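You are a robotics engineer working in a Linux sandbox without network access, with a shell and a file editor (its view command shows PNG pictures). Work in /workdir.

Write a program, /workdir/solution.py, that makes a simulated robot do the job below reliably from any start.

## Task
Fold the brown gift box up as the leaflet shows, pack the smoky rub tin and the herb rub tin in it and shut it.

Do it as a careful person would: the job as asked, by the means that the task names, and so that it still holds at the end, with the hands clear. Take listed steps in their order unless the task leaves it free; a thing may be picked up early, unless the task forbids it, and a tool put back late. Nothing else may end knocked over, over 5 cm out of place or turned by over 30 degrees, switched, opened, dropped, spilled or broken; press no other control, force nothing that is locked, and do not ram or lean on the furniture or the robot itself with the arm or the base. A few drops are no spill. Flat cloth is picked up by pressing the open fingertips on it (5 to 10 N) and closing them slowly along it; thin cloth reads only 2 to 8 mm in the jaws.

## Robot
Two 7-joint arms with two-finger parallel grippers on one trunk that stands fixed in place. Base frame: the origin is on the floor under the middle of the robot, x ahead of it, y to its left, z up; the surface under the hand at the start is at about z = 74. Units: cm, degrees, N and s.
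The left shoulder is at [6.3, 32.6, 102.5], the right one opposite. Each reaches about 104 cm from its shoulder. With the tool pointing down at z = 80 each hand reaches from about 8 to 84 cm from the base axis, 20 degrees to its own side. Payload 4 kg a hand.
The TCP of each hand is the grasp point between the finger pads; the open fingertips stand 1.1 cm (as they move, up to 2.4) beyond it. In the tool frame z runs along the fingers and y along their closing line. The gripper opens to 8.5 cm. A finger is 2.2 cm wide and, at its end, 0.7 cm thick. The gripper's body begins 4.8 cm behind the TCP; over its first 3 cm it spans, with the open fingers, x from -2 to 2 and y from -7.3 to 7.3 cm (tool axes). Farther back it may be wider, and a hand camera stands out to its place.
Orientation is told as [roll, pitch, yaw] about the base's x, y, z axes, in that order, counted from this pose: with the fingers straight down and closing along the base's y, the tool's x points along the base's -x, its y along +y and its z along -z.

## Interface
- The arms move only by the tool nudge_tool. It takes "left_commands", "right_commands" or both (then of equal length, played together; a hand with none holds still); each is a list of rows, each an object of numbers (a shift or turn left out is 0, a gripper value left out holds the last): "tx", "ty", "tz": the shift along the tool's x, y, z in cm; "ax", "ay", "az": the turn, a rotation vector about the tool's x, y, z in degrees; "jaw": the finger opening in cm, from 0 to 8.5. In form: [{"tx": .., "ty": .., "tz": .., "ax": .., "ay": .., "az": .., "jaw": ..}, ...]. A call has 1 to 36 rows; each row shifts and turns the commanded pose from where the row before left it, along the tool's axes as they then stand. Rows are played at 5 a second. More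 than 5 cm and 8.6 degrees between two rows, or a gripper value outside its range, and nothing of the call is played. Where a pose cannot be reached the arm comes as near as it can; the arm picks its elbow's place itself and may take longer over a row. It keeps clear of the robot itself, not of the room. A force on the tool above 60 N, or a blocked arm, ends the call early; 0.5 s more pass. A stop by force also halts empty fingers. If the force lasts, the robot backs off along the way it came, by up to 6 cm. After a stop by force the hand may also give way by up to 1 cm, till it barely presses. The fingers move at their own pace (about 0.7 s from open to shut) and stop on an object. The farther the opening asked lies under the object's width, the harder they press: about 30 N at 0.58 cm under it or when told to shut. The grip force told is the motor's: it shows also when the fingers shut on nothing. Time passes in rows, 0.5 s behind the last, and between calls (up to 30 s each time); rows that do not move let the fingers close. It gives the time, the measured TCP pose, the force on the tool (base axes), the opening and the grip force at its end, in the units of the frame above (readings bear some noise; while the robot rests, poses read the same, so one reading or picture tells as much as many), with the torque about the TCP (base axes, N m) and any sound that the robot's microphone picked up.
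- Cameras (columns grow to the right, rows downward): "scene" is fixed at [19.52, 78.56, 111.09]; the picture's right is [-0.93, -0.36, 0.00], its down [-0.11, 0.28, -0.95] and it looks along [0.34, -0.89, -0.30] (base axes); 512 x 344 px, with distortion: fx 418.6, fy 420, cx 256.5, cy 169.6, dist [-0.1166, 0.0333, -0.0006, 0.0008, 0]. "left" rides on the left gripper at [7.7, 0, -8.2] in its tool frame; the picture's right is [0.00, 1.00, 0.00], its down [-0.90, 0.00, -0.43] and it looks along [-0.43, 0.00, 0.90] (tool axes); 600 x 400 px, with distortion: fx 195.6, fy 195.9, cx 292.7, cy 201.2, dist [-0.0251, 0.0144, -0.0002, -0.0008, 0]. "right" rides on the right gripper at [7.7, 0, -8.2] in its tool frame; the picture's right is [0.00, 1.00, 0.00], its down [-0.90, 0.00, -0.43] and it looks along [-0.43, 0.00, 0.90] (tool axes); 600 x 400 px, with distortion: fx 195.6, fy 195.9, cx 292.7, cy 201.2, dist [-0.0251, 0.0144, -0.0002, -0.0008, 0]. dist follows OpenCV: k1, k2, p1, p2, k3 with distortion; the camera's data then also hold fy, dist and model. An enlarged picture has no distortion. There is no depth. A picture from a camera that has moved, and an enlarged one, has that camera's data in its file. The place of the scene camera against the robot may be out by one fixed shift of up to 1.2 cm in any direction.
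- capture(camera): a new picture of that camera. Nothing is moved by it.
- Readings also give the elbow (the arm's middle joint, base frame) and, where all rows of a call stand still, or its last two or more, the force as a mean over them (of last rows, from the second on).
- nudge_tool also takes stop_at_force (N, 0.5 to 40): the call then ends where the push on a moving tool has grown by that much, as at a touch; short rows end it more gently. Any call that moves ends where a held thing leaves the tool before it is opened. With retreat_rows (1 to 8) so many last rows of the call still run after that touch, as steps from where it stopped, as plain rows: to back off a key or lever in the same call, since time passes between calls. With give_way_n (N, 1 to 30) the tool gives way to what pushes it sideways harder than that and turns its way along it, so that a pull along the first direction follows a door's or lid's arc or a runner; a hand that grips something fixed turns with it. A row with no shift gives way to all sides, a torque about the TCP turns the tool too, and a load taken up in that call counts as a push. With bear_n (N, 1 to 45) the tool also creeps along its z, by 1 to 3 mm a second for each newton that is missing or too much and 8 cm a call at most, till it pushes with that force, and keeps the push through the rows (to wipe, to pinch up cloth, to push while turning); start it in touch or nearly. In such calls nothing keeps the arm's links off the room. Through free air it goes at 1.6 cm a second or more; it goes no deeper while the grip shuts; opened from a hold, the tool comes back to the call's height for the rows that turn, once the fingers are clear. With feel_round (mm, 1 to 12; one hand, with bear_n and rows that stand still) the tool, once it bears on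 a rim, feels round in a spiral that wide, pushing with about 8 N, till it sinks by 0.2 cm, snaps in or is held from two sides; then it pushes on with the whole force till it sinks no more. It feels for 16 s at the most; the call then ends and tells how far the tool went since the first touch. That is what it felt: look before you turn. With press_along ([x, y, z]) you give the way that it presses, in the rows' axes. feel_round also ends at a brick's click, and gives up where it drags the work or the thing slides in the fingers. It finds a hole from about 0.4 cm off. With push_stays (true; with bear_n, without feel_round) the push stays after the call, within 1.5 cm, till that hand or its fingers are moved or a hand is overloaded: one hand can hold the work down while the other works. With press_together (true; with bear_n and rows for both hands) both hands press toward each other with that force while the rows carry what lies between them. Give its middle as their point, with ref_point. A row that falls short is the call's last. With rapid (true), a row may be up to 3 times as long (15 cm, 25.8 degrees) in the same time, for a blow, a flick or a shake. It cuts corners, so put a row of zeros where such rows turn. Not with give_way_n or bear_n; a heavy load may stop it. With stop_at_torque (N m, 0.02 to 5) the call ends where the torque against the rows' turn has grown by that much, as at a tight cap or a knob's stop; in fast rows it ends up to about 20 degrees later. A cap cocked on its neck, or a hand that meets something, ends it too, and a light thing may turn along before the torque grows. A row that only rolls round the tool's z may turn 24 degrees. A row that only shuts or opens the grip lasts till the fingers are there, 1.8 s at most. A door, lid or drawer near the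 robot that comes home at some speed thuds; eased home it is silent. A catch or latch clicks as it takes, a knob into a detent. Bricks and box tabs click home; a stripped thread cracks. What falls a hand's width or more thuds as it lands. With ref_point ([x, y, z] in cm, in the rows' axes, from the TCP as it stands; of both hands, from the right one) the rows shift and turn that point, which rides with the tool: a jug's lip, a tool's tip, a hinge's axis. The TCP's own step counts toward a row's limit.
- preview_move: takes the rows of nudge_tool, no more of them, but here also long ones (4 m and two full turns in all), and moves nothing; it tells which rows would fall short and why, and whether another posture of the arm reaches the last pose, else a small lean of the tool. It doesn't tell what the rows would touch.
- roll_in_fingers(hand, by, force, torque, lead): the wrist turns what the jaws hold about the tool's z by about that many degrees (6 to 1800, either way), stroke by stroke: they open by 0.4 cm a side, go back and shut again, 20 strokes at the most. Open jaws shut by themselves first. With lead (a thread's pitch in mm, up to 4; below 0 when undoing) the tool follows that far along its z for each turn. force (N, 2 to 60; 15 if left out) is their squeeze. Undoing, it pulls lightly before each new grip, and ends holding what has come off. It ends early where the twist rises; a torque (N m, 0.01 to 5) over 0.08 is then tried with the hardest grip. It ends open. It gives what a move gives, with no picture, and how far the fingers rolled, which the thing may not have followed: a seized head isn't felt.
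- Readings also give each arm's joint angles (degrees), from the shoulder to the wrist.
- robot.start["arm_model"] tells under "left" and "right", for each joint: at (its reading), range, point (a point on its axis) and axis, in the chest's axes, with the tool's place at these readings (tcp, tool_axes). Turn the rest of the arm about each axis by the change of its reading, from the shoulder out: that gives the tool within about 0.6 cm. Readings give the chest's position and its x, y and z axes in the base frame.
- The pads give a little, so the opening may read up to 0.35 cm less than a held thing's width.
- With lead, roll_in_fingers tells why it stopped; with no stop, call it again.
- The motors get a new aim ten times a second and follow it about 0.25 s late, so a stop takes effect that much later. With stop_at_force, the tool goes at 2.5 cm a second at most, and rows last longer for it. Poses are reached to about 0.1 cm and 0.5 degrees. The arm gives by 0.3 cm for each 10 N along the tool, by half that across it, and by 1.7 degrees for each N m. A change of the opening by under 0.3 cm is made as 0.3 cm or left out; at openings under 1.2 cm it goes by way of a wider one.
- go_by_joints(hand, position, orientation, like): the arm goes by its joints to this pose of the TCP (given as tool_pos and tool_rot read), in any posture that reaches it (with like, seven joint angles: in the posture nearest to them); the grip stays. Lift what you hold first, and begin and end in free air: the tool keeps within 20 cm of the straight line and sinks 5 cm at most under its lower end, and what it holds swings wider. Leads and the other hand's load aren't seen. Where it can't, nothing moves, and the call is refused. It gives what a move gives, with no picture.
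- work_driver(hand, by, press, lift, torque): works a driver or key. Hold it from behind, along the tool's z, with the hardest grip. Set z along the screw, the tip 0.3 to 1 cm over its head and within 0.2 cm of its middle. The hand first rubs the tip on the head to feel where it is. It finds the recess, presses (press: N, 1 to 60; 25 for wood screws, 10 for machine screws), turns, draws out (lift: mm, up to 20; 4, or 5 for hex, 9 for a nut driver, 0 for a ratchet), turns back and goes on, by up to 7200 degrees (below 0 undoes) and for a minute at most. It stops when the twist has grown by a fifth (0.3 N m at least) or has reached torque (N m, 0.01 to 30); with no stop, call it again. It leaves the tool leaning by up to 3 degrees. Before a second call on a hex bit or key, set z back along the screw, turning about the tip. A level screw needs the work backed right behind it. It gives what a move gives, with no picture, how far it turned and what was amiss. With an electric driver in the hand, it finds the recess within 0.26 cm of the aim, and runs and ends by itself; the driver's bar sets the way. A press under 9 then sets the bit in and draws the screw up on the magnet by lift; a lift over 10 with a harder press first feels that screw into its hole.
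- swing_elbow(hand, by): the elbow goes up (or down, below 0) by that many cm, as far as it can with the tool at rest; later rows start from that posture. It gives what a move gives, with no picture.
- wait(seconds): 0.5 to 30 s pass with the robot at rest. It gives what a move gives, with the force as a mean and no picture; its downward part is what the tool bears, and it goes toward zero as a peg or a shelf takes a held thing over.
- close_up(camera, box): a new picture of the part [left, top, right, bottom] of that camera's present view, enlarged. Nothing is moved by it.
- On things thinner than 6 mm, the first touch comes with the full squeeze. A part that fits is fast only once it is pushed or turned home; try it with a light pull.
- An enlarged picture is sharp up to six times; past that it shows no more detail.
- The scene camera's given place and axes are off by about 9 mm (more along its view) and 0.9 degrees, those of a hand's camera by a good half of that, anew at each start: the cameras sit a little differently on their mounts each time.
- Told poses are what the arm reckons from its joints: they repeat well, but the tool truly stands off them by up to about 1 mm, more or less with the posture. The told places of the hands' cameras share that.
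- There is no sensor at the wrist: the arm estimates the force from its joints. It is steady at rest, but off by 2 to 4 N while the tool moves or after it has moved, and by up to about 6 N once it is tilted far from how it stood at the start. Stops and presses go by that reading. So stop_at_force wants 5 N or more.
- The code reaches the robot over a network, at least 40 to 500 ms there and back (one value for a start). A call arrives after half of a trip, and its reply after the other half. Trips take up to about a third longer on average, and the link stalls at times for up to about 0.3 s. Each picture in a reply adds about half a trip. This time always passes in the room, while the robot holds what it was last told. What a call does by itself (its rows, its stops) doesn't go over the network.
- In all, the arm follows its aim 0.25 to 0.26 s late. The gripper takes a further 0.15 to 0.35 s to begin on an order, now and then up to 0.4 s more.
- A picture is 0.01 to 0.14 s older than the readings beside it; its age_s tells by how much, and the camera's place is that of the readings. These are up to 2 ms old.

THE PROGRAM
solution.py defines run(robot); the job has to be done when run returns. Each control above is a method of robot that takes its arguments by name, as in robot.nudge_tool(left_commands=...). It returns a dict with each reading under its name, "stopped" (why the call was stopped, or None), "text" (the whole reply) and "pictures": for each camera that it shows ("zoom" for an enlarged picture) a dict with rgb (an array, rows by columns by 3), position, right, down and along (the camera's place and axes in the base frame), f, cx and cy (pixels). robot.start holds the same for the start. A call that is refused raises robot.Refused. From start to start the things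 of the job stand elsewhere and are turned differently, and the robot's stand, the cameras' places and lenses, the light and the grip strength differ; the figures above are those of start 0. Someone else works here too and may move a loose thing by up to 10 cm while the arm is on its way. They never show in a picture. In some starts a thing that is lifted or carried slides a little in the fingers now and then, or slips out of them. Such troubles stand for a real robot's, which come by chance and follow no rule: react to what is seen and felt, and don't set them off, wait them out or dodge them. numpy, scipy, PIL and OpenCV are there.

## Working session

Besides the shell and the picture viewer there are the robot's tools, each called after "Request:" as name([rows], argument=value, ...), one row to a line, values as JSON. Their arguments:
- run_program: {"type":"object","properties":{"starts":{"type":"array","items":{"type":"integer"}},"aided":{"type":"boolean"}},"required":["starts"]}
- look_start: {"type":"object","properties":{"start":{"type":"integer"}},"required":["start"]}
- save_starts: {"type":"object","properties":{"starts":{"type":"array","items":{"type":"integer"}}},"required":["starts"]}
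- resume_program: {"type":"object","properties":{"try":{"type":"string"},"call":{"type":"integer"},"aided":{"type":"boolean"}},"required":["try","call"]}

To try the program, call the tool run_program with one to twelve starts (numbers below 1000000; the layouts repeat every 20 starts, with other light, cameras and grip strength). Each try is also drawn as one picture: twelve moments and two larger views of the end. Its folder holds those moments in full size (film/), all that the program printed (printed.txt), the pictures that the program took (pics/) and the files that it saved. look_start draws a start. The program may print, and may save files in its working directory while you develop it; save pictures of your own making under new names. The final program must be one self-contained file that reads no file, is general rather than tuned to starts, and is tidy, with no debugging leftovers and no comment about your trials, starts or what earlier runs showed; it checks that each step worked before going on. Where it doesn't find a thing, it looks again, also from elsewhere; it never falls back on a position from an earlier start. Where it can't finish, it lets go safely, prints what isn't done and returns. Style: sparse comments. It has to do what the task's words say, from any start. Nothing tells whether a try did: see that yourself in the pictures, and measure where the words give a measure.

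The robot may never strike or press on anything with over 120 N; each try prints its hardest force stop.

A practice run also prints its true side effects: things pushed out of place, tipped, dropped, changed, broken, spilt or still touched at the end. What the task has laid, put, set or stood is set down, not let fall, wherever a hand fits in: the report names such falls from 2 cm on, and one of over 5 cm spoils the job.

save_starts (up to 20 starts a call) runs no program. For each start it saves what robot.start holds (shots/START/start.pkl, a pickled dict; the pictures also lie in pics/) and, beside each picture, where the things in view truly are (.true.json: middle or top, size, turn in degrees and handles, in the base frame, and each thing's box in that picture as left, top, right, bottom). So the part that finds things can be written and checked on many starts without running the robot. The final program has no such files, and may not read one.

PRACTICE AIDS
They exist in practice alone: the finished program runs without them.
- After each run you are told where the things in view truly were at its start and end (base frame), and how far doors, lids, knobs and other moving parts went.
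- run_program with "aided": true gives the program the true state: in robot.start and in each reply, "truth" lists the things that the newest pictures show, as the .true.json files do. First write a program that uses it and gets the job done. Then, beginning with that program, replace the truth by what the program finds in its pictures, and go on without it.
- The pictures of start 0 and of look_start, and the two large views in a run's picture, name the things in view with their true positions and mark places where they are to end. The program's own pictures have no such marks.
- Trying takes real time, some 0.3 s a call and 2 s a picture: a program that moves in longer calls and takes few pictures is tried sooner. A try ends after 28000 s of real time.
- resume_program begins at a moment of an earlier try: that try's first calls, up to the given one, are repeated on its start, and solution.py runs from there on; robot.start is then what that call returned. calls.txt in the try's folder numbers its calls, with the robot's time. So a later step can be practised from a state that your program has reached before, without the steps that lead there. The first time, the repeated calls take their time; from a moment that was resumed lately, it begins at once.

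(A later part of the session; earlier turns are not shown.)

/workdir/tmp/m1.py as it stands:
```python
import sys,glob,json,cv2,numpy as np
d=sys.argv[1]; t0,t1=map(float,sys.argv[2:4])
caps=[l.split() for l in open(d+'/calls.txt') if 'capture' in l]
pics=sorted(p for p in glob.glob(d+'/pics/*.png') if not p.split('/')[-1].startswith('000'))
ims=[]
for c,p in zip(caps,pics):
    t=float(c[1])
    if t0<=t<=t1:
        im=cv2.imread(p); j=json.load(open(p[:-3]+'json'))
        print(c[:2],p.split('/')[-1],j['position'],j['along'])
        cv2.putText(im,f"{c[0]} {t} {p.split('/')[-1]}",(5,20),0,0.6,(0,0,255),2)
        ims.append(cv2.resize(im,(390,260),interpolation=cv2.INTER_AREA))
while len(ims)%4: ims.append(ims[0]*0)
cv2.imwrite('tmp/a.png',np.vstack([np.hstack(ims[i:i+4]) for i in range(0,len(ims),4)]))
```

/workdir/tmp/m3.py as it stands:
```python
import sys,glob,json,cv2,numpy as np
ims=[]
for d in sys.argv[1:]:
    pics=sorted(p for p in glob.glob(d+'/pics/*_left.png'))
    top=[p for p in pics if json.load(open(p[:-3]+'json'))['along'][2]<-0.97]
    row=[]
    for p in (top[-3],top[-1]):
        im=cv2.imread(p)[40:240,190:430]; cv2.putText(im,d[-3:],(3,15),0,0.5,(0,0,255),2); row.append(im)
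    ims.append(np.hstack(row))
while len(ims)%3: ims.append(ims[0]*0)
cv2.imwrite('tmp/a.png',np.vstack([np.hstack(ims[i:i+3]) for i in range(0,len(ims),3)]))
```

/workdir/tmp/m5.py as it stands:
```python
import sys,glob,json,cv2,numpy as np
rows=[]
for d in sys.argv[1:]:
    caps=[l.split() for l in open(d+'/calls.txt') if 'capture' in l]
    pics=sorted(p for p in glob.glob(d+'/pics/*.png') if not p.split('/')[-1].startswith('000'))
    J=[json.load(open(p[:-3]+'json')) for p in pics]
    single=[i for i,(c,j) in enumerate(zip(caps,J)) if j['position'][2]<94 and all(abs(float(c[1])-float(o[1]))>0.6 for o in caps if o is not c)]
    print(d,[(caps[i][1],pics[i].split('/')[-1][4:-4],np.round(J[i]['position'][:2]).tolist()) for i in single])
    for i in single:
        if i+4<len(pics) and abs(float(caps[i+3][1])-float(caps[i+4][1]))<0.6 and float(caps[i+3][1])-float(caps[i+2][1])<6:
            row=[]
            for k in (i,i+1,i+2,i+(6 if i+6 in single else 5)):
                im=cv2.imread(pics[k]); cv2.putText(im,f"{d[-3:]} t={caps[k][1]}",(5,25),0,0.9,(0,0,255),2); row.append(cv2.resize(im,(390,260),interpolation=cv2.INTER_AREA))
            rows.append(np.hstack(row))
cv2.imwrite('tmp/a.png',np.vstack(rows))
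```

View /workdir/tmp/a.png

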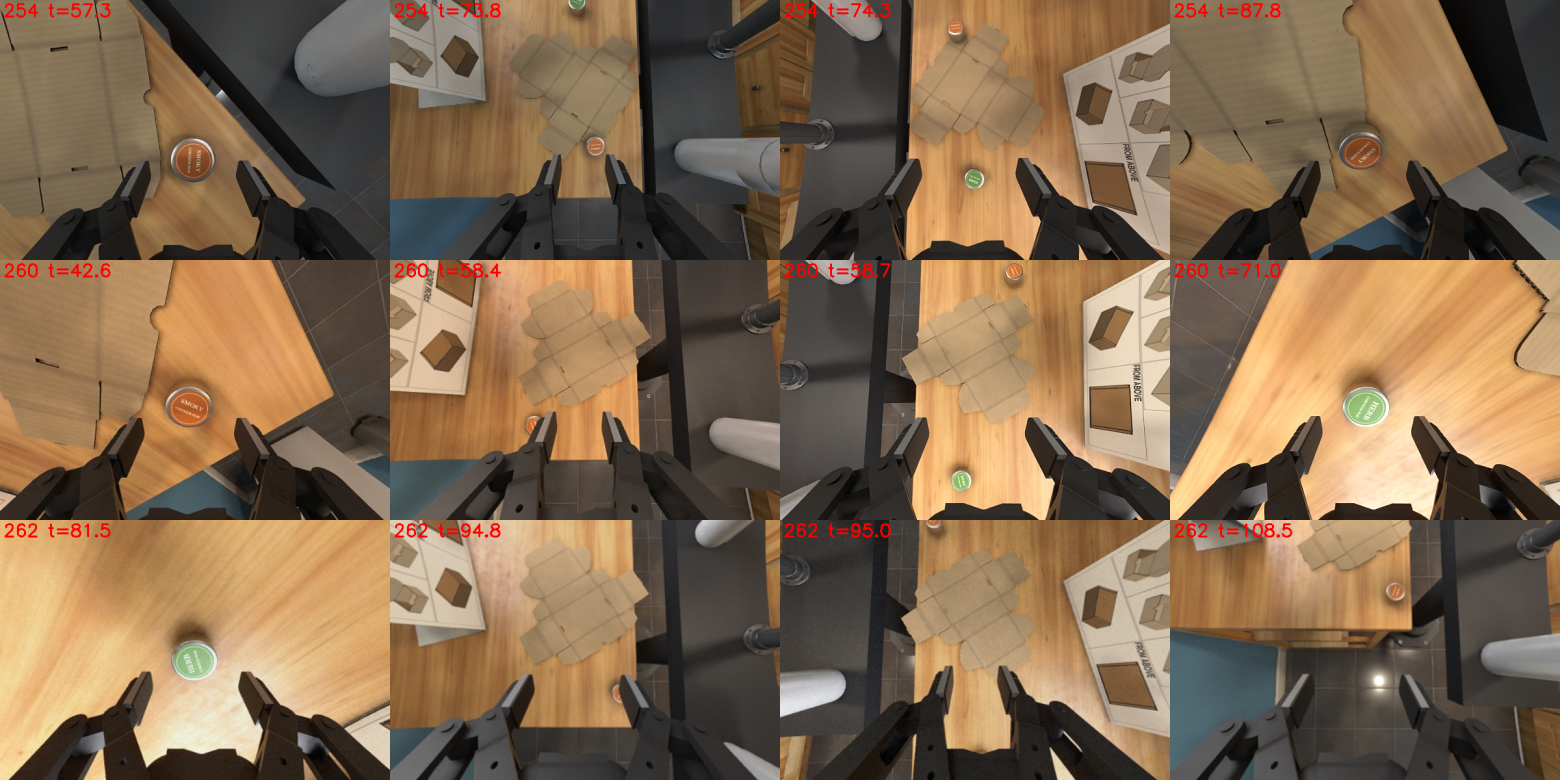

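Request:
run_program(starts=[263,265,266,267,268,269,270,271])

```text
start 263: the program ran to its end; ended at 966 s after 383 calls; force stops 0; side effects: none; picture: runs/059_start263/film.png
truly, at the start (base frame, cm): brown gift box middle [51.8, -11.8, 74.1], turned -30.0 degrees; smoky rub tin middle [45.5, 13.6, 75.2], turned -177.0 degrees; brown gift box inside top [52.0, -11.5, 74.3], turned -30.0 degrees; herb rub tin middle [37.7, -21.0, 75.2], turned 6.0 degrees; brown gift box left lid wing middle [51.7, 6.4, 74.1], turned to 0.0 degrees (shut 90.0, open 0.0); brown gift box tuck flap middle [63.3, 8.1, 74.1], turned to -0.0 degrees (shut 90.0, open 0.0); brown gift box lid middle [59.6, 1.7, 74.1], turned to -0.0 degrees (shut 90.0, open 0.0); brown gift box left back ear middle [46.8, 0.0, 74.1], turned to 0.0 degrees (shut 90.0, open 0.0); brown gift box back wall middle [55.7, -5.0, 74.1], turned to -0.0 degrees (shut 90.0, open 0.0); brown gift box right lid wing middle [67.6, -2.8, 74.1], turned to 0.0 degrees (shut 90.0, open 0.0); brown gift box left outer wall middle [42.2, -6.2, 74.1], turned to -0.0 degrees (shut 90.0, open 0.0); brown gift box left wall top middle [39.5, -4.7, 74.1], turned to -0.0 degrees (shut 90.0, open 0.0); brown gift box left inner wall middle [36.9, -3.2, 74.1], turned to -0.0 degrees (shut 90.0, open 0.0); brown gift box right front ear middle [56.7, -23.6, 74.1], turned to -0.0 degrees (shut 90.0, open 0.0); brown gift box right back ear middle [64.5, -10.2, 74.1], turned to 0.0 degrees (shut 90.0, open 0.0); brown gift box front wall middle [47.8, -18.6, 74.1], turned to 0.0 degrees (shut 90.0, open 0.0)
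truly, at the end (base frame, cm): brown gift box middle [45.8, -20.9, 74.1], turned -42.0 degrees; brown gift box right wall top middle [51.7, -26.3, 79.7], turned to 82.0 degrees (shut 90.0, open 0.0); brown gift box right front ear middle [49.7, -28.4, 76.8], turned to 89.4 degrees (shut 90.0, open 0.0); brown gift box right lid wing middle [51.2, -25.7, 77.4], turned to 88.9 degrees (shut 90.0, open 0.0); brown gift box right inner wall middle [51.4, -26.0, 77.1], turned to 97.1 degrees (shut 90.0, open 0.0); brown gift box right outer wall middle [52.0, -26.5, 76.9], turned to 89.5 degrees (shut 90.0, open 0.0); brown gift box lid middle [45.8, -20.9, 79.4], turned to 91.3 degrees (shut 90.0, open 0.0); brown gift box front wall middle [42.3, -24.7, 76.9], turned to 89.1 degrees (shut 90.0, open 0.0); brown gift box tuck flap middle [42.5, -24.5, 76.8], turned to 88.2 degrees (shut 90.0, open 0.0); brown gift box left wall top middle [39.8, -15.5, 79.7], turned to 84.4 degrees (shut 90.0, open 0.0); brown gift box left lid wing middle [40.4, -16.0, 77.4], turned to 88.9 degrees (shut 90.0, open 0.0); brown gift box back wall middle [49.2, -17.1, 76.9], turned to 91.3 degrees (shut 90.0, open 0.0); brown gift box left outer wall middle [39.6, -15.3, 76.9], turned to 89.5 degrees (shut 90.0, open 0.0); brown gift box left inner wall middle [40.1, -15.8, 77.0], turned to 94.8 degrees (shut 90.0, open 0.0); gift box leaflet middle [86.8, -7.7, 87.3], turned -93.0 degrees
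truly, parts that move: brown gift box left lid wing turns from 90 (shut) to 0 (open) degrees: 0 at the start, 0 to 169.3 on the way, 88.9 at the end; brown gift box tuck flap turns from 90 (shut) to 0 (open) degrees: -0 at the start, -5 to 113.4 on the way, 88.2 at the end; brown gift box lid turns from 90 (shut) to 0 (open) degrees: -0 at the start, -66.4 to 91.3 on the way, 91.3 at the end; brown gift box left back ear turns from 90 (shut) to 0 (open) degrees: 0 at the start, -78.8 to 160.7 on the way, 89.5 at the end; brown gift box back wall turns from 90 (shut) to 0 (open) degrees: -0 at the start, -0 to 164.3 on the way, 91.3 at the end; brown gift box right lid wing turns from 90 (shut) to 0 (open) degrees: 0 at the start, 0 to 172 on the way, 88.9 at the end; brown gift box left outer wall turns from 90 (shut) to 0 (open) degrees: -0 at the start, -0 to 90.5 on the way, 89.5 at the end; brown gift box left wall top turns from 90 (shut) to 0 (open) degrees: -0 at the start, -0 to 99 on the way, 84.4 at the end

start 265: the program ran to its end; ended at 896 s after 366 calls; force stops 0; side effects: none; picture: runs/059_start265/film.png
truly, at the start (base frame, cm): brown gift box middle [35.3, 3.8, 74.1], turned -72.0 degrees; smoky rub tin middle [34.3, 26.9, 75.2], turned 144.0 degrees; brown gift box inside top [35.7, 3.9, 74.3], turned -72.0 degrees; herb rub tin middle [34.3, -27.9, 75.2], turned 106.0 degrees; brown gift box left lid wing middle [47.5, 17.3, 74.1], turned to 0.0 degrees (shut 90.0, open 0.0); brown gift box tuck flap middle [57.2, 10.7, 74.1], turned to -0.0 degrees (shut 90.0, open 0.0); brown gift box lid middle [50.2, 8.5, 74.1], turned to -0.0 degrees (shut 90.0, open 0.0); brown gift box left back ear middle [39.6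, 15.9, 74.1], turned to 0.0 degrees (shut 90.0, open 0.0); brown gift box back wall middle [42.8, 6.2, 74.1], turned to -0.0 degrees (shut 90.0, open 0.0); brown gift box right inner wall middle [40.5, -12.6, 74.1], turned to -0.0 degrees (shut 90.0, open 0.0); brown gift box right wall top middle [39.5, -9.7, 74.1], turned to -0.0 degrees (shut 90.0, open 0.0); brown gift box left outer wall middle [31.9, 14.4, 74.1], turned to -0.0 degrees (shut 90.0, open 0.0); brown gift box right back ear middle [45.8, -3.6, 74.1], turned to 0.0 degrees (shut 90.0, open 0.0); brown gift box left wall top middle [31.0, 17.3, 74.1], turned to -0.0 degrees (shut 90.0, open 0.0); brown gift box right lid wing middle [53.0, -0.3, 74.1], turned to 0.0 degrees (shut 90.0, open 0.0); brown gift box left inner wall middle [30.1, 20.2, 74.1], turned to -0.0 degrees (shut 90.0, open 0.0)
truly, at the end (base frame, cm): brown gift box right wall top middle [51.6, -26.3, 79.7], turned to 85.6 degrees (shut 90.0, open 0.0); brown gift box right lid wing middle [51.1, -25.7, 77.4], turned to 88.9 degrees (shut 90.0, open 0.0); brown gift box right outer wall middle [51.9, -26.5, 76.9], turned to 89.5 degrees (shut 90.0, open 0.0); brown gift box right inner wall middle [51.4, -26.0, 77.0], turned to 93.6 degrees (shut 90.0, open 0.0); brown gift box lid middle [45.9, -20.7, 79.4], turned to 91.4 degrees (shut 90.0, open 0.0); brown gift box front wall middle [42.2, -24.5, 76.9], turned to 89.2 degrees (shut 90.0, open 0.0); brown gift box tuck flap middle [42.5, -24.2, 76.8], turned to 88.2 degrees (shut 90.0, open 0.0); brown gift box left wall top middle [40.0, -15.2, 79.7], turned to 82.0 degrees (shut 90.0, open 0.0); brown gift box left lid wing middle [40.7, -15.7, 77.4], turned to 88.9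 degrees (shut 90.0, open 0.0); brown gift box back wall middle [49.4, -17.0, 76.9], turned to 91.3 degrees (shut 90.0, open 0.0); brown gift box left inner wall middle [40.3, -15.4, 77.1], turned to 97.1 degrees (shut 90.0, open 0.0); brown gift box left outer wall middle [39.8, -14.9, 76.9], turned to 89.5 degrees (shut 90.0, open 0.0); gift box leaflet middle [78.6, -1.7, 87.3], turned -79.0 degrees
truly, parts that move: brown gift box left lid wing turns from 90 (shut) to 0 (open) degrees: 0 at the start, 0 to 171.4 on the way, 88.9 at the end; brown gift box tuck flap turns from 90 (shut) to 0 (open) degrees: -0 at the start, -4.2 to 113.2 on the way, 88.2 at the end; brown gift box lid turns from 90 (shut) to 0 (open) degrees: -0 at the start, -66.8 to 91.4 on the way, 91.4 at the end; brown gift box left back ear turns from 90 (shut) to 0 (open) degrees: 0 at the start, -78.8 to 157 on the way, 89.5 at the end; brown gift box back wall turns from 90 (shut) to 0 (open) degrees: -0 at the start, -0 to 164.2 on the way, 91.3 at the end; brown gift box right inner wall turns from 90 (shut) to 0 (open) degrees: -0 at the start, -0 to 109.8 on the way, 93.6 at the end; brown gift box right wall top turns from 90 (shut) to 0 (open) degrees: -0 at the start, -0 to 91.8 on the way, 85.6 at the end; brown gift box left outer wall turns from 90 (shut) to 0 (open) degrees: -0 at the start, -0 to 90.5 on the way, 89.5 at the end

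start 266: the program ran to its end; ended at 1037 s after 372 calls; force stops 0; side effects: none; picture: runs/059_start266/film.png
truly, at the start (base frame, cm): brown gift box middle [42.4, 0.7, 74.1], turned -156.0 degrees; smoky rub tin middle [29.0, 25.5, 75.2], turned -139.0 degrees; brown gift box inside top [42.6, 0.3, 74.3], turned -156.0 degrees; herb rub tin middle [28.9, -21.4, 75.2], turned -61.0 degrees; brown gift box left front ear middle [48.6, 12.0, 74.1], turned to -0.0 degrees (shut 90.0, open 0.0); brown gift box left wall top middle [55.4, 6.5, 74.1], turned to -0.0 degrees (shut 90.0, open 0.0); brown gift box left inner wall middle [58.1, 7.8, 74.1], turned to -0.0 degrees (shut 90.0, open 0.0); brown gift box left outer wall middle [52.6, 5.3, 74.1], turned to -0.0 degrees (shut 90.0, open 0.0); brown gift box front wall middle [39.2, 7.8, 74.1], turned to 0.0 degrees (shut 90.0, open 0.0); brown gift box tuck flap middle [52.0, -20.3, 74.1], turned to -0.0 degrees (shut 90.0, open 0.0); brown gift box lid middle [48.9, -13.6, 74.1], turned to -0.0 degrees (shut 90.0, open 0.0); brown gift box right lid wing middle [40.6, -17.4, 74.1], turned to 0.0 degrees (shut 90.0, open 0.0); brown gift box left back ear middle [55.0, -2.2, 74.1], turned to 0.0 degrees (shut 90.0, open 0.0); brown gift box left lid wing middle [57.3, -9.8, 74.1], turned to 0.0 degrees (shut 90.0, open 0.0); brown gift box back wall middle [45.7, -6.5, 74.1], turned to -0.0 degrees (shut 90.0, open 0.0); brown gift box right back ear middle [36.3, -10.6, 74.1], turned to 0.0 degrees (shut 90.0, open 0.0)
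truly, at the end (base frame, cm): brown gift box right wall top middle [52.0, -26.2, 79.7], turned to 80.6 degrees (shut 90.0, open 0.0); brown gift box right lid wing middle [51.4, -25.6, 77.5], turned to 90.6 degrees (shut 90.0, open 0.0); brown gift box right inner wall middle [51.7, -26.0, 77.1], turned to 98.6 degrees (shut 90.0, open 0.0); brown gift box right outer wall middle [52.2, -26.5, 76.9], turned to 89.6 degrees (shut 90.0, open 0.0); brown gift box lid middle [46.1, -20.7, 79.5], turned to 91.0 degrees (shut 90.0, open 0.0); brown gift box front wall middle [42.6, -24.6, 76.9], turned to 89.3 degrees (shut 90.0, open 0.0); brown gift box tuck flap middle [42.8, -24.4, 76.9], turned to 88.6 degrees (shut 90.0, open 0.0); brown gift box left wall top middle [40.2, -15.3, 79.7], turned to 82.0 degrees (shut 90.0, open 0.0); brown gift box left lid wing middle [40.9, -15.8, 77.5], turned to 88.9 degrees (shut 90.0, open 0.0); brown gift box back wall middle [49.6, -17.0, 76.9], turned to 91.2 degrees (shut 90.0, open 0.0); brown gift box left inner wall middle [40.5, -15.6, 77.1], turned to 97.2 degrees (shut 90.0, open 0.0); brown gift box left outer wall middle [40.0, -15.1, 76.9], turned to 89.5 degrees (shut 90.0, open 0.0); gift box leaflet middle [77.5, -10.0, 87.3], turned -85.0 degrees
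truly, parts that move: brown gift box left front ear turns from 90 (shut) to 0 (open) degrees: -0 at the start, -0.2 to 162.8 on the way, 89.4 at the end; brown gift box left wall top turns from 90 (shut) to 0 (open) degrees: -0 at the start, -0 to 99.1 on the way, 82 at the end; brown gift box left inner wall turns from 90 (shut) to 0 (open) degrees: -0 at the start, -0 to 111.1 on the way, 97.2 at the end; brown gift box left outer wall turns from 90 (shut) to 0 (open) degrees: -0 at the start, -0 to 90.5 on the way, 89.5 at the end; brown gift box front wall turns from 90 (shut) to 0 (open) degrees: 0 at the start, 0 to 123.5 on the way, 89.3 at the end; brown gift box tuck flap turns from 90 (shut) to 0 (open) degrees: -0 at the start, -4 to 115 on the way, 88.6 at the end; brown gift box lid turns from 90 (shut) to 0 (open) degrees: -0 at the start, -66.7 to 91 on the way, 91 at the end; brown gift box right lid wing turns from 90 (shut) to 0 (open) degrees: 0 at the start, 0 to 172 on the way, 90.6 at the end

start 267: the program ran to its end; ended at 997 s after 377 calls; force stops 0; side effects: none; picture: runs/059_start267/film.png
truly, at the start (base frame, cm): brown gift box middle [39.3, -10.9, 74.1], turned -114.0 degrees; smoky rub tin middle [55.3, 18.8, 75.2], turned -178.0 degrees; brown gift box inside top [39.7, -11.1, 74.3], turned -114.0 degrees; herb rub tin middle [40.3, -34.8, 75.2], turned 73.0 degrees; brown gift box right lid wing middle [49.9, -25.7, 74.1], turned to 0.0 degrees (shut 90.0, open 0.0); brown gift box right back ear middle [42.2, -23.4, 74.1], turned to 0.0 degrees (shut 90.0, open 0.0); brown gift box left inner wall middle [46.3, 4.8, 74.1], turned to -0.0 degrees (shut 90.0, open 0.0); brown gift box left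 wall top middle [45.0, 2.1, 74.1], turned to -0.0 degrees (shut 90.0, open 0.0); brown gift box left back ear middle [50.5, -4.7, 74.1], turned to 0.0 degrees (shut 90.0, open 0.0); brown gift box left outer wall middle [43.8, -0.8, 74.1], turned to -0.0 degrees (shut 90.0, open 0.0); brown gift box right wall top middle [33.6, -23.9, 74.1], turned to -0.0 degrees (shut 90.0, open 0.0); brown gift box right outer wall middle [34.8, -21.1, 74.1], turned to -0.0 degrees (shut 90.0, open 0.0); brown gift box right inner wall middle [32.3, -26.6, 74.1], turned to -0.0 degrees (shut 90.0, open 0.0); brown gift box lid middle [53.6, -17.2, 74.1], turned to -0.0 degrees (shut 90.0, open 0.0); brown gift box back wall middle [46.5, -14.1, 74.1], turned to -0.0 degrees (shut 90.0, open 0.0); brown gift box tuck flap middle [60.3, -20.2, 74.1], turned to -0.0 degrees (shut 90.0, open 0.0)
truly, at the end (base frame, cm): brown gift box middle [46.1, -20.6, 74.1], turned -44.0 degrees; brown gift box right wall top middle [51.8, -26.2, 79.7], turned to 83.2 degrees (shut 90.0, open 0.0); brown gift box right lid wing middle [51.3, -25.6, 77.4], turned to 88.9 degrees (shut 90.0, open 0.0); brown gift box right outer wall middle [52.1, -26.5, 76.9], turned to 89.5 degrees (shut 90.0, open 0.0); brown gift box right inner wall middle [51.6, -26.0, 77.1], turned to 96.0 degrees (shut 90.0, open 0.0); brown gift box lid middle [46.1, -20.6, 79.4], turned to 91.4 degrees (shut 90.0, open 0.0); brown gift box front wall middle [42.5, -24.4, 76.9], turned to 89.2 degrees (shut 90.0, open 0.0); brown gift box left wall top middle [40.3, -15.1, 79.7], turned to 81.1 degrees (shut 90.0, open 0.0); brown gift box tuck flap middle [42.7, -24.2, 76.8], turned to 88.1 degrees (shut 90.0, open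 0.0); brown gift box left lid wing middle [40.9, -15.5, 77.4], turned to 88.9 degrees (shut 90.0, open 0.0); brown gift box back wall middle [49.6, -17.0, 76.9], turned to 91.2 degrees (shut 90.0, open 0.0); brown gift box left inner wall middle [40.6, -15.3, 77.1], turned to 98.0 degrees (shut 90.0, open 0.0); brown gift box left outer wall middle [40.1, -14.8, 76.9], turned to 89.6 degrees (shut 90.0, open 0.0); gift box leaflet middle [85.4, -12.3, 87.3], turned -105.0 degrees
truly, parts that move: brown gift box right lid wing turns from 90 (shut) to 0 (open) degrees: 0 at the start, 0 to 172 on the way, 88.9 at the end; brown gift box right back ear turns from 90 (shut) to 0 (open) degrees: 0 at the start, -78.8 to 159.1 on the way, 89.5 at the end; brown gift box left inner wall turns from 90 (shut) to 0 (open) degrees: -0 at the start, -0 to 110.2 on the way, 98 at the end; brown gift box left wall top turns from 90 (shut) to 0 (open) degrees: -0 at the start, -0 to 99 on the way, 81.1 at the end; brown gift box left back ear turns from 90 (shut) to 0 (open) degrees: 0 at the start, -78.8 to 156.2 on the way, 89.5 at the end; brown gift box left outer wall turns from 90 (shut) to 0 (open) degrees: -0 at the start, -0 to 90.5 on the way, 89.6 at the end; brown gift box right wall top turns from 90 (shut) to 0 (open) degrees: -0 at the start, -0 to 97.4 on the way, 83.2 at the end; brown gift box right outer wall turns from 90 (shut) to 0 (open) degrees: -0 at the start, -0 to 90.6 on the way, 89.5 at the end

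start 268: the program ran to its end; ended at 893 s after 378 calls; force stops 0; side effects: none; picture: runs/059_start268/film.png
truly, at the start (base frame, cm): brown gift box middle [38.4, 4.8, 74.1], turned -27.0 degrees; smoky rub tin middle [33.9, 31.5, 75.2], turned -169.0 degrees; brown gift box inside top [38.6, 5.2, 74.3], turned -27.0 degrees; herb rub tin middle [27.4, -25.0, 75.2], turned -62.0 degrees; brown gift box right front ear middle [44.0, -6.7, 74.1], turned to -0.0 degrees (shut 90.0, open 0.0); brown gift box right inner wall middle [53.7, -3.0, 74.1], turned to -0.0 degrees (shut 90.0, open 0.0); brown gift box right wall top middle [51.1, -1.6, 74.1], turned to -0.0 degrees (shut 90.0, open 0.0); brown gift box tuck flap middle [48.9, 25.3, 74.1], turned to -0.0 degrees (shut 90.0, open 0.0); brown gift box right outer wall middle [48.3, -0.2, 74.1], turned to -0.0 degrees (shut 90.0, open 0.0); brown gift box lid middle [45.5, 18.8, 74.1], turned to -0.0 degrees (shut 90.0, open 0.0); brown gift box left lid wing middle [37.4, 23.0, 74.1], turned to 0.0 degrees (shut 90.0, open 0.0); brown gift box right lid wing middle [53.7, 14.6, 74.1], turned to 0.0 degrees (shut 90.0, open 0.0); brown gift box back wall middle [42.0, 11.9, 74.1], turned to -0.0 degrees (shut 90.0, open 0.0); brown gift box front wall middle [34.9, -2.2, 74.1], turned to 0.0 degrees (shut 90.0, open 0.0); brown gift box right back ear middle [51.1, 7.1, 74.1], turned to 0.0 degrees (shut 90.0, open 0.0); brown gift box left back ear middle [32.8, 16.4, 74.1], turned to 0.0 degrees (shut 90.0, open 0.0)
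truly, at the end (base frame, cm): brown gift box right wall top middle [51.3, -26.6, 79.7], turned to 82.2 degrees (shut 90.0, open 0.0); brown gift box right lid wing middle [50.7, -26.0, 77.4], turned to 88.9 degrees (shut 90.0, open 0.0); brown gift box right inner wall middle [51.0, -26.4, 77.1], turned to 97.0 degrees (shut 90.0, open 0.0); brown gift box right outer wall middle [51.5, -26.8, 76.9], turned to 89.5 degrees (shut 90.0, open 0.0); brown gift box lid middle [45.4, -21.1, 79.4], turned to 91.4 degrees (shut 90.0, open 0.0); brown gift box front wall middle [41.9, -24.9, 76.9], turned to 89.2 degrees (shut 90.0, open 0.0); brown gift box tuck flap middle [42.1, -24.7, 76.8], turned to 88.2 degrees (shut 90.0, open 0.0); brown gift box left wall top middle [39.6, -15.6, 79.7], turned to 81.4 degrees (shut 90.0, open 0.0); brown gift box left lid wing middle [40.2, -16.1, 77.4], turned to 88.9 degrees (shut 90.0, open 0.0); brown gift box back wall middle [48.9, -17.4, 76.9], turned to 91.3 degrees (shut 90.0, open 0.0); brown gift box left inner wall middle [39.8, -15.9, 77.1], turned to 97.8 degrees (shut 90.0, open 0.0); brown gift box left outer wall middle [39.3, -15.4, 76.9], turned to 89.6 degrees (shut 90.0, open 0.0); gift box leaflet middle [81.3, 4.4, 87.3], turned -98.0 degrees
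truly, parts that move: brown gift box right front ear turns from 90 (shut) to 0 (open) degrees: -0 at the start, -0.1 to 158.8 on the way, 89.4 at the end; brown gift box right inner wall turns from 90 (shut) to 0 (open) degrees: -0 at the start, -0 to 110.1 on the way, 97 at the end; brown gift box right wall top turns from 90 (shut) to 0 (open) degrees: -0 at the start, -0 to 94 on the way, 82.2 at the end; brown gift box tuck flap turns from 90 (shut) to 0 (open) degrees: -0 at the start, -4.5 to 111.7 on the way, 88.2 at the end; brown gift box right outer wall turns from 90 (shut) to 0 (open) degrees: -0 at the start, -0 to 90.6 on the way, 89.5 at the end; brown gift box lid turns from 90 (shut) to 0 (open) degrees: -0 at the start, -66.8 to 91.4 on the way, 91.4 at the end; brown gift box left lid wing turns from 90 (shut) to 0 (open) degrees: 0 at the start, 0 to 169.5 on the way, 88.9 at the end; brown gift box right lid wing turns from 90 (shut) to 0 (open) degrees: 0 at the start, 0 to 172 on the way, 88.9 at the end

start 269: the program ran to its end; ended at 1004 s after 365 calls; force stops 0; side effects: none; picture: runs/059_start269/film.png
truly, at the start (base frame, cm): brown gift box middle [43.1, -1.9, 74.1], turned 179.0 degrees; smoky rub tin middle [55.9, 13.4, 75.2], turned 132.0 degrees; brown gift box inside top [43.1, -2.3, 74.3], turned 179.0 degrees; herb rub tin middle [40.1, -45.0, 75.2], turned -117.0 degrees; brown gift box tuck flap middle [42.6, -24.9, 74.1], turned to -0.0 degrees (shut 90.0, open 0.0); brown gift box left lid wing middle [52.0, -17.7, 74.1], turned to 0.0 degrees (shut 90.0, open 0.0); brown gift box front wall middle [43.2, 6.0, 74.1], turned to 0.0 degrees (shut 90.0, open 0.0); brown gift box left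 front ear middle [53.5, 5.7, 74.1], turned to -0.0 degrees (shut 90.0, open 0.0); brown gift box lid middle [42.8, -17.5, 74.1], turned to -0.0 degrees (shut 90.0, open 0.0); brown gift box right front ear middle [33.0, 6.1, 74.1], turned to -0.0 degrees (shut 90.0, open 0.0); brown gift box left outer wall middle [54.2, -2.1, 74.1], turned to -0.0 degrees (shut 90.0, open 0.0); brown gift box left wall top middle [57.3, -2.1, 74.1], turned to -0.0 degrees (shut 90.0, open 0.0); brown gift box right outer wall middle [32.0, -1.6, 74.1], turned to -0.0 degrees (shut 90.0, open 0.0); brown gift box right lid wing middle [33.6, -17.4, 74.1], turned to 0.0 degrees (shut 90.0, open 0.0); brown gift box left back ear middle [53.2, -9.8, 74.1], turned to 0.0 degrees (shut 90.0, open 0.0); brown gift box back wall middle [42.9, -9.8, 74.1], turned to -0.0 degrees (shut 90.0, open 0.0)
truly, at the end (base frame, cm): brown gift box right wall top middle [51.4, -26.6, 79.7], turned to 83.0 degrees (shut 90.0, open 0.0); brown gift box right lid wing middle [50.9, -26.0, 77.4], turned to 89.6 degrees (shut 90.0, open 0.0); brown gift box right outer wall middle [51.7, -26.8, 76.9], turned to 89.5 degrees (shut 90.0, open 0.0); brown gift box right inner wall middle [51.2, -26.3, 77.1], turned to 96.2 degrees (shut 90.0, open 0.0); brown gift box lid middle [45.6, -21.1, 79.4], turned to 91.4 degrees (shut 90.0, open 0.0); brown gift box front wall middle [42.0, -24.9, 76.9], turned to 89.2 degrees (shut 90.0, open 0.0); brown gift box tuck flap middle [42.3, -24.7, 76.8], turned to 88.1 degrees (shut 90.0, open 0.0); brown gift box left wall top middle [39.8, -15.6, 79.7], turned to 82.5 degrees (shut 90.0, open 0.0); brown gift box left lid wing middle [40.4, -16.1, 77.4], turned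 to 88.9 degrees (shut 90.0, open 0.0); brown gift box back wall middle [49.1, -17.4, 76.9], turned to 91.2 degrees (shut 90.0, open 0.0); brown gift box left inner wall middle [40.0, -15.9, 77.1], turned to 96.7 degrees (shut 90.0, open 0.0); brown gift box left outer wall middle [39.5, -15.4, 76.9], turned to 89.5 degrees (shut 90.0, open 0.0); gift box leaflet middle [85.0, -22.6, 87.3], turned -95.0 degrees
truly, parts that move: brown gift box tuck flap turns from 90 (shut) to 0 (open) degrees: -0 at the start, -5.3 to 113.3 on the way, 88.1 at the end; brown gift box left lid wing turns from 90 (shut) to 0 (open) degrees: 0 at the start, 0 to 172 on the way, 88.9 at the end; brown gift box front wall turns from 90 (shut) to 0 (open) degrees: 0 at the start, 0 to 123.3 on the way, 89.2 at the end; brown gift box left front ear turns from 90 (shut) to 0 (open) degrees: -0 at the start, -0.2 to 158.7 on the way, 89.4 at the end; brown gift box lid turns from 90 (shut) to 0 (open) degrees: -0 at the start, -66.7 to 91.4 on the way, 91.4 at the end; brown gift box right front ear turns from 90 (shut) to 0 (open) degrees: -0 at the start, -0 to 158.6 on the way, 89.4 at the end; brown gift box left outer wall turns from 90 (shut) to 0 (open) degrees: -0 at the start, -0 to 90.5 on the way, 89.5 at the end; brown gift box left wall top turns from 90 (shut) to 0 (open) degrees: -0 at the start, -0 to 99.1 on the way, 82.5 at the end

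start 270: the program ran to its end; ended at 1035 s after 414 calls; force stops 0; side effects: none; picture: runs/059_start270/film.png
truly, at the start (base frame, cm): brown gift box middle [43.6, -10.2, 74.1], turned -110.0 degrees; smoky rub tin middle [55.2, 18.1, 75.2], turned -141.0 degrees; brown gift box inside top [44.0, -10.3, 74.3], turned -110.0 degrees; herb rub tin middle [38.4, -33.8, 75.2], turned 175.0 degrees; brown gift box left front ear middle [39.9, 2.1, 74.1], turned to -0.0 degrees (shut 90.0, open 0.0); brown gift box right lid wing middle [55.2, -24.3, 74.1], turned to 0.0 degrees (shut 90.0, open 0.0); brown gift box left outer wall middle [47.5, 0.2, 74.1], turned to -0.0 degrees (shut 90.0, open 0.0); brown gift box right back ear middle [47.4, -22.5, 74.1], turned to 0.0 degrees (shut 90.0, open 0.0); brown gift box left wall top middle [48.5, 3.1, 74.1], turned to -0.0 degrees (shut 90.0, open 0.0); brown gift box left inner wall middle [49.6, 5.9, 74.1], turned to -0.0 degrees (shut 90.0, open 0.0); brown gift box front wall middle [36.3, -7.5, 74.1], turned to 0.0 degrees (shut 90.0, open 0.0); brown gift box right inner wall middle [37.7, -26.3, 74.1], turned to -0.0 degrees (shut 90.0, open 0.0); brown gift box right wall top middle [38.7, -23.5, 74.1], turned to -0.0 degrees (shut 90.0, open 0.0); brown gift box right outer wall middle [39.8, -20.6, 74.1], turned to -0.0 degrees (shut 90.0, open 0.0); brown gift box left back ear middle [54.5, -3.3, 74.1], turned to 0.0 degrees (shut 90.0, open 0.0); brown gift box lid middle [58.3, -15.6, 74.1], turned to -0.0 degrees (shut 90.0, open 0.0)
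truly, at the end (base frame, cm): brown gift box right wall top middle [51.4, -26.6, 79.7], turned to 81.7 degrees (shut 90.0, open 0.0); brown gift box right lid wing middle [50.9, -26.0, 77.4], turned to 89.3 degrees (shut 90.0, open 0.0); brown gift box right inner wall middle [51.1, -26.3, 77.1], turned to 97.4 degrees (shut 90.0, open 0.0); brown gift box right outer wall middle [51.6, -26.8, 76.9], turned to 89.5 degrees (shut 90.0, open 0.0); brown gift box lid middle [45.6, -21.1, 79.4], turned to 91.5 degrees (shut 90.0, open 0.0); brown gift box front wall middle [42.0, -24.9, 76.9], turned to 89.3 degrees (shut 90.0, open 0.0); brown gift box tuck flap middle [42.2, -24.7, 76.8], turned to 88.0 degrees (shut 90.0, open 0.0); brown gift box left wall top middle [39.7, -15.7, 79.7], turned to 82.2 degrees (shut 90.0, open 0.0); brown gift box left lid wing middle [40.3, -16.2, 77.4], turned to 88.9 degrees (shut 90.0, open 0.0); brown gift box back wall middle [49.0, -17.4, 76.9], turned to 91.2 degrees (shut 90.0, open 0.0); brown gift box left inner wall middle [39.9, -15.9, 77.1], turned to 97.0 degrees (shut 90.0, open 0.0); brown gift box left outer wall middle [39.4, -15.5, 76.9], turned to 89.5 degrees (shut 90.0, open 0.0); gift box leaflet middle [77.9, -0.1, 87.3], turned -83.0 degrees
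truly, parts that move: brown gift box left front ear turns from 90 (shut) to 0 (open) degrees: -0 at the start, -0.1 to 157.9 on the way, 89.4 at the end; brown gift box right lid wing turns from 90 (shut) to 0 (open) degrees: 0 at the start, 0 to 172 on the way, 89.3 at the end; brown gift box left outer wall turns from 90 (shut) to 0 (open) degrees: -0 at the start, -0 to 90.4 on the way, 89.5 at the end; brown gift box right back ear turns from 90 (shut) to 0 (open) degrees: 0 at the start, -78.8 to 158.6 on the way, 89.5 at the end; brown gift box left wall top turns from 90 (shut) to 0 (open) degrees: -0 at the start, -0 to 99.1 on the way, 82.2 at the end; brown gift box left inner wall turns from 90 (shut) to 0 (open) degrees: -0 at the start, -0 to 109.6 on the way, 97 at the end; brown gift box front wall turns from 90 (shut) to 0 (open) degrees: 0 at the start, 0 to 123.2 on the way, 89.3 at the end; brown gift box right inner wall turns from 90 (shut) to 0 (open) degrees: -0 at the start, -0 to 109.5 on the way, 97.4 at the end
Trying again: the smoky rub tin is not in the fingers

start 271: the program ran to its end; ended at 847 s after 361 calls; force stops 0; side effects: none; picture: runs/059_start271/film.png
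truly, at the start (base frame, cm): brown gift box middle [41.8, -0.5, 74.1], turned -92.0 degrees; smoky rub tin middle [57.6, 23.5, 75.2], turned -143.0 degrees; brown gift box inside top [42.2, -0.5, 74.3], turned -92.0 degrees; herb rub tin middle [62.5, -29.0, 75.2], turned 69.0 degrees; brown gift box left back ear middle [49.9, 9.5, 74.1], turned to 0.0 degrees (shut 90.0, open 0.0); brown gift box right inner wall middle [41.3, -17.6, 74.1], turned to -0.0 degrees (shut 90.0, open 0.0); brown gift box left inner wall middle [42.4, 16.7, 74.1], turned to -0.0 degrees (shut 90.0, open 0.0); brown gift box left wall top middle [42.3, 13.7, 74.1], turned to -0.0 degrees (shut 90.0, open 0.0); brown gift box right wall top middle [41.4, -14.6, 74.1], turned to -0.0 degrees (shut 90.0, open 0.0); brown gift box left lid wing middle [57.8, 8.2, 74.1], turned to 0.0 degrees (shut 90.0, open 0.0); brown gift box left outer wall middle [42.2, 10.6, 74.1], turned to -0.0 degrees (shut 90.0, open 0.0); brown gift box right back ear middle [49.3, -10.9, 74.1], turned to 0.0 degrees (shut 90.0, open 0.0); brown gift box right outer wall middle [41.5, -11.6, 74.1], turned to -0.0 degrees (shut 90.0, open 0.0); brown gift box right lid wing middle [57.2, -10.2, 74.1], turned to 0.0 degrees (shut 90.0, open 0.0); brown gift box back wall middle [49.7, -0.7, 74.1], turned to -0.0 degrees (shut 90.0, open 0.0); brown gift box left front ear middle [34.4, 10.0, 74.1], turned to -0.0 degrees (shut 90.0, open 0.0)
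truly, at the end (base frame, cm): brown gift box right wall top middle [51.6, -26.6, 79.7], turned to 80.2 degrees (shut 90.0, open 0.0); brown gift box right lid wing middle [51.1, -26.0, 77.4], turned to 88.9 degrees (shut 90.0, open 0.0); brown gift box right inner wall middle [51.4, -26.4, 77.1], turned to 98.9 degrees (shut 90.0, open 0.0); brown gift box right outer wall middle [51.9, -26.9, 76.9], turned to 89.6 degrees (shut 90.0, open 0.0); brown gift box lid middle [45.9, -21.0, 79.4], turned to 91.3 degrees (shut 90.0, open 0.0); brown gift box left wall top middle [40.1, -15.5, 79.7], turned to 81.7 degrees (shut 90.0, open 0.0); brown gift box front wall middle [42.2, -24.8, 76.9], turned to 89.1 degrees (shut 90.0, open 0.0); brown gift box tuck flap middle [42.5, -24.6, 76.8], turned to 88.2 degrees (shut 90.0, open 0.0); brown gift box left lid wing middle [40.7, -16.0, 77.4], turned to 88.9 degrees (shut 90.0, open 0.0); brown gift box back wall middle [49.4, -17.4, 76.9], turned to 91.3 degrees (shut 90.0, open 0.0); brown gift box left inner wall middle [40.4, -15.7, 77.1], turned to 97.5 degrees (shut 90.0, open 0.0); brown gift box left outer wall middle [39.9, -15.2, 76.9], turned to 89.5 degrees (shut 90.0, open 0.0)
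truly, parts that move: brown gift box left back ear turns from 90 (shut) to 0 (open) degrees: 0 at the start, -78.8 to 151.2 on the way, 89.5 at the end; brown gift box right inner wall turns from 90 (shut) to 0 (open) degrees: -0 at the start, -0 to 110.2 on the way, 98.9 at the end; brown gift box left inner wall turns from 90 (shut) to 0 (open) degrees: -0 at the start, -0 to 109.5 on the way, 97.5 at the end; brown gift box left wall top turns from 90 (shut) to 0 (open) degrees: -0 at the start, -0 to 99.2 on the way, 81.7 at the end; brown gift box right wall top turns from 90 (shut) to 0 (open) degrees: -0 at the start, -0 to 89.1 on the way, 80.2 at the end; brown gift box left lid wing turns from 90 (shut) to 0 (open) degrees: 0 at the start, 0 to 170.9 on the way, 88.9 at the end; brown gift box left outer wall turns from 90 (shut) to 0 (open) degrees: -0 at the start, -0 to 90.5 on the way, 89.5 at the end; brown gift box right back ear turns from 90 (shut) to 0 (open) degrees: 0 at the start, -78.8 to 159 on the way, 89.5 at the end
```

```bash
cd /workdir && export OMP_NUM_THREADS=1 && cat src/*.py | diff - solution.py && diff solution.py tmp/v058.py && echo same; for d in runs/059_*; do echo $d $(cat $d/printed.txt); done; python3 tmp/m5.py runs/059_start270 && cp tmp/a.png tmp/slip270.png; python3 tmp/m3.py runs/059_* && cp tmp/a.png tmp/ends059.png
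```

```text
same
runs/059_start263
runs/059_start265
runs/059_start266
runs/059_start267
runs/059_start268
runs/059_start269
runs/059_start270 Trying again: the smoky rub tin is not in the fingers
runs/059_start271
runs/059_start270 [('60.3', 'left', [50.0, 12.0]), ('89.0', 'right', [33.0, -28.0]), ('95.4', 'right', [27.0, -32.0]), ('703.6', 'left', [54.0, 19.0]), ('744.1', 'left', [49.0, 14.0]), ('778.6', 'right', [32.0, -37.0])]Traceback (most recent call last):
  File "/workdir/tmp/m5.py", line 15, in <module>
    cv2.imwrite('tmp/a.png',np.vstack(rows))
                            ~~~~~~~~~^^^^^^
    return _nx.concatenate(arrs, 0, dtype=dtype, casting=casting)
           ~~~~~~~~~~~~~~~^^^^^^^^^^^^^^^^^^^^^^^^^^^^^^^^^^^^^^^
ValueError: need at least one array to concatenate
```

```bash
cd /workdir && export OMP_NUM_THREADS=1 && python3 tmp/m1.py runs/059_start270 703 766 | cut -c1-40 && cp tmp/a.png tmp/slip270.png
```

```text
['266', '703.6'] 310_left.png [54.06, 19
['276', '719.3'] 320_left.png [51.03, 14
['277', '719.7'] 321_right.png [50.83, -
['281', '726.6'] 325_left.png [56.04, 33
['282', '727.1'] 326_right.png [55.92, 2
['287', '734.4'] 331_left.png [51.05, 14
['288', '734.8'] 333_right.png [50.91, -
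['292', '742.3'] 337_left.png [49.53, 14
['294', '744.1'] 339_left.png [49.49, 14
```

View /workdir/tmp/ends059.png

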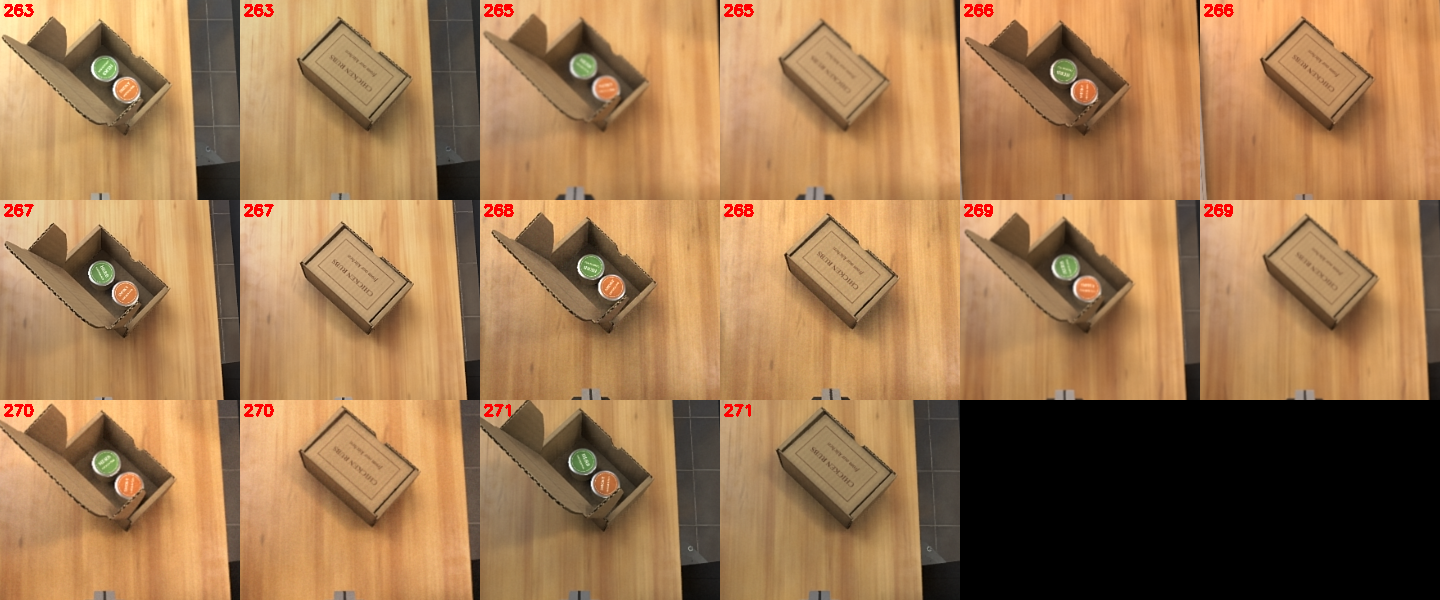

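View /workdir/tmp/slip270.png

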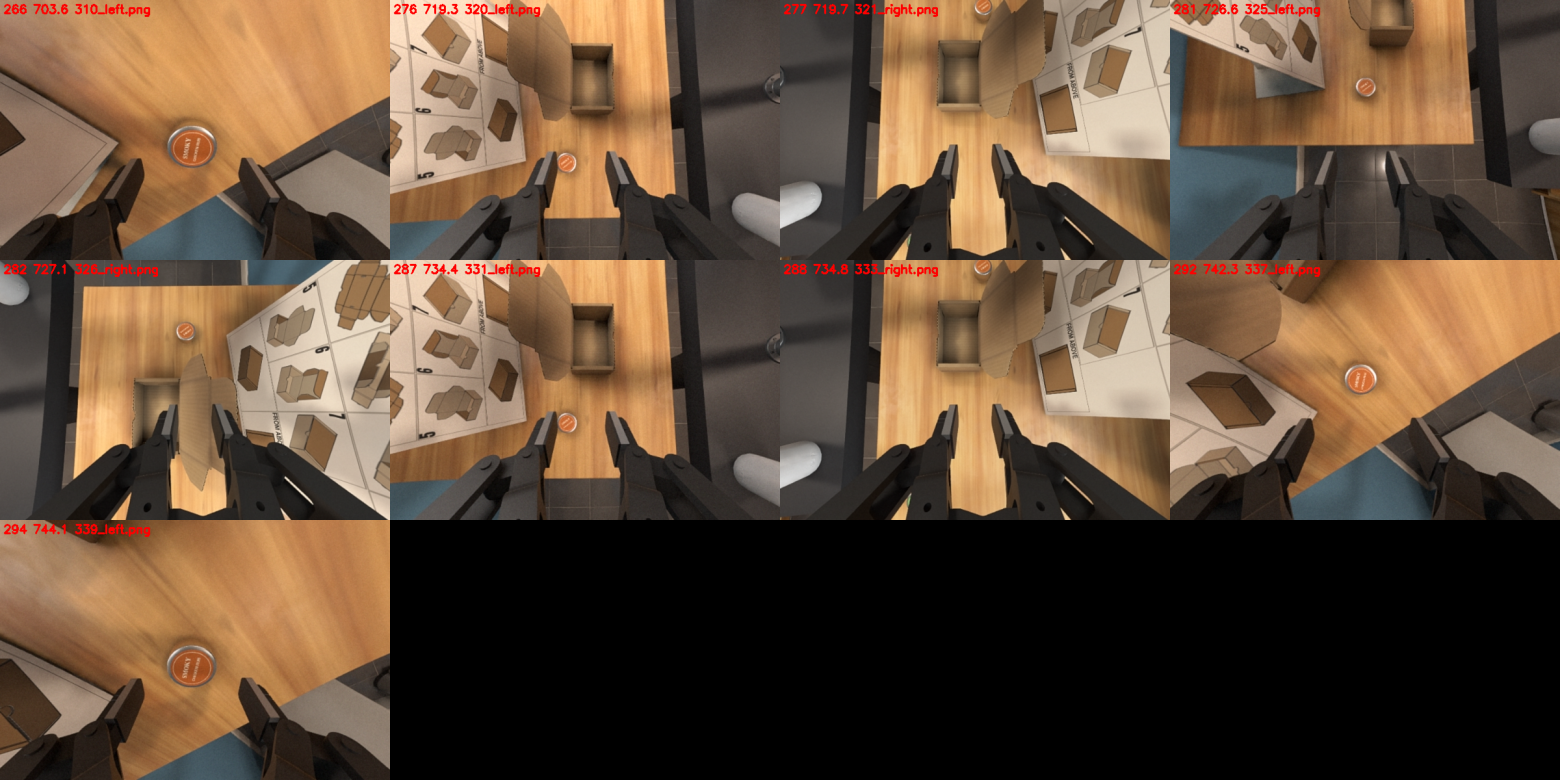

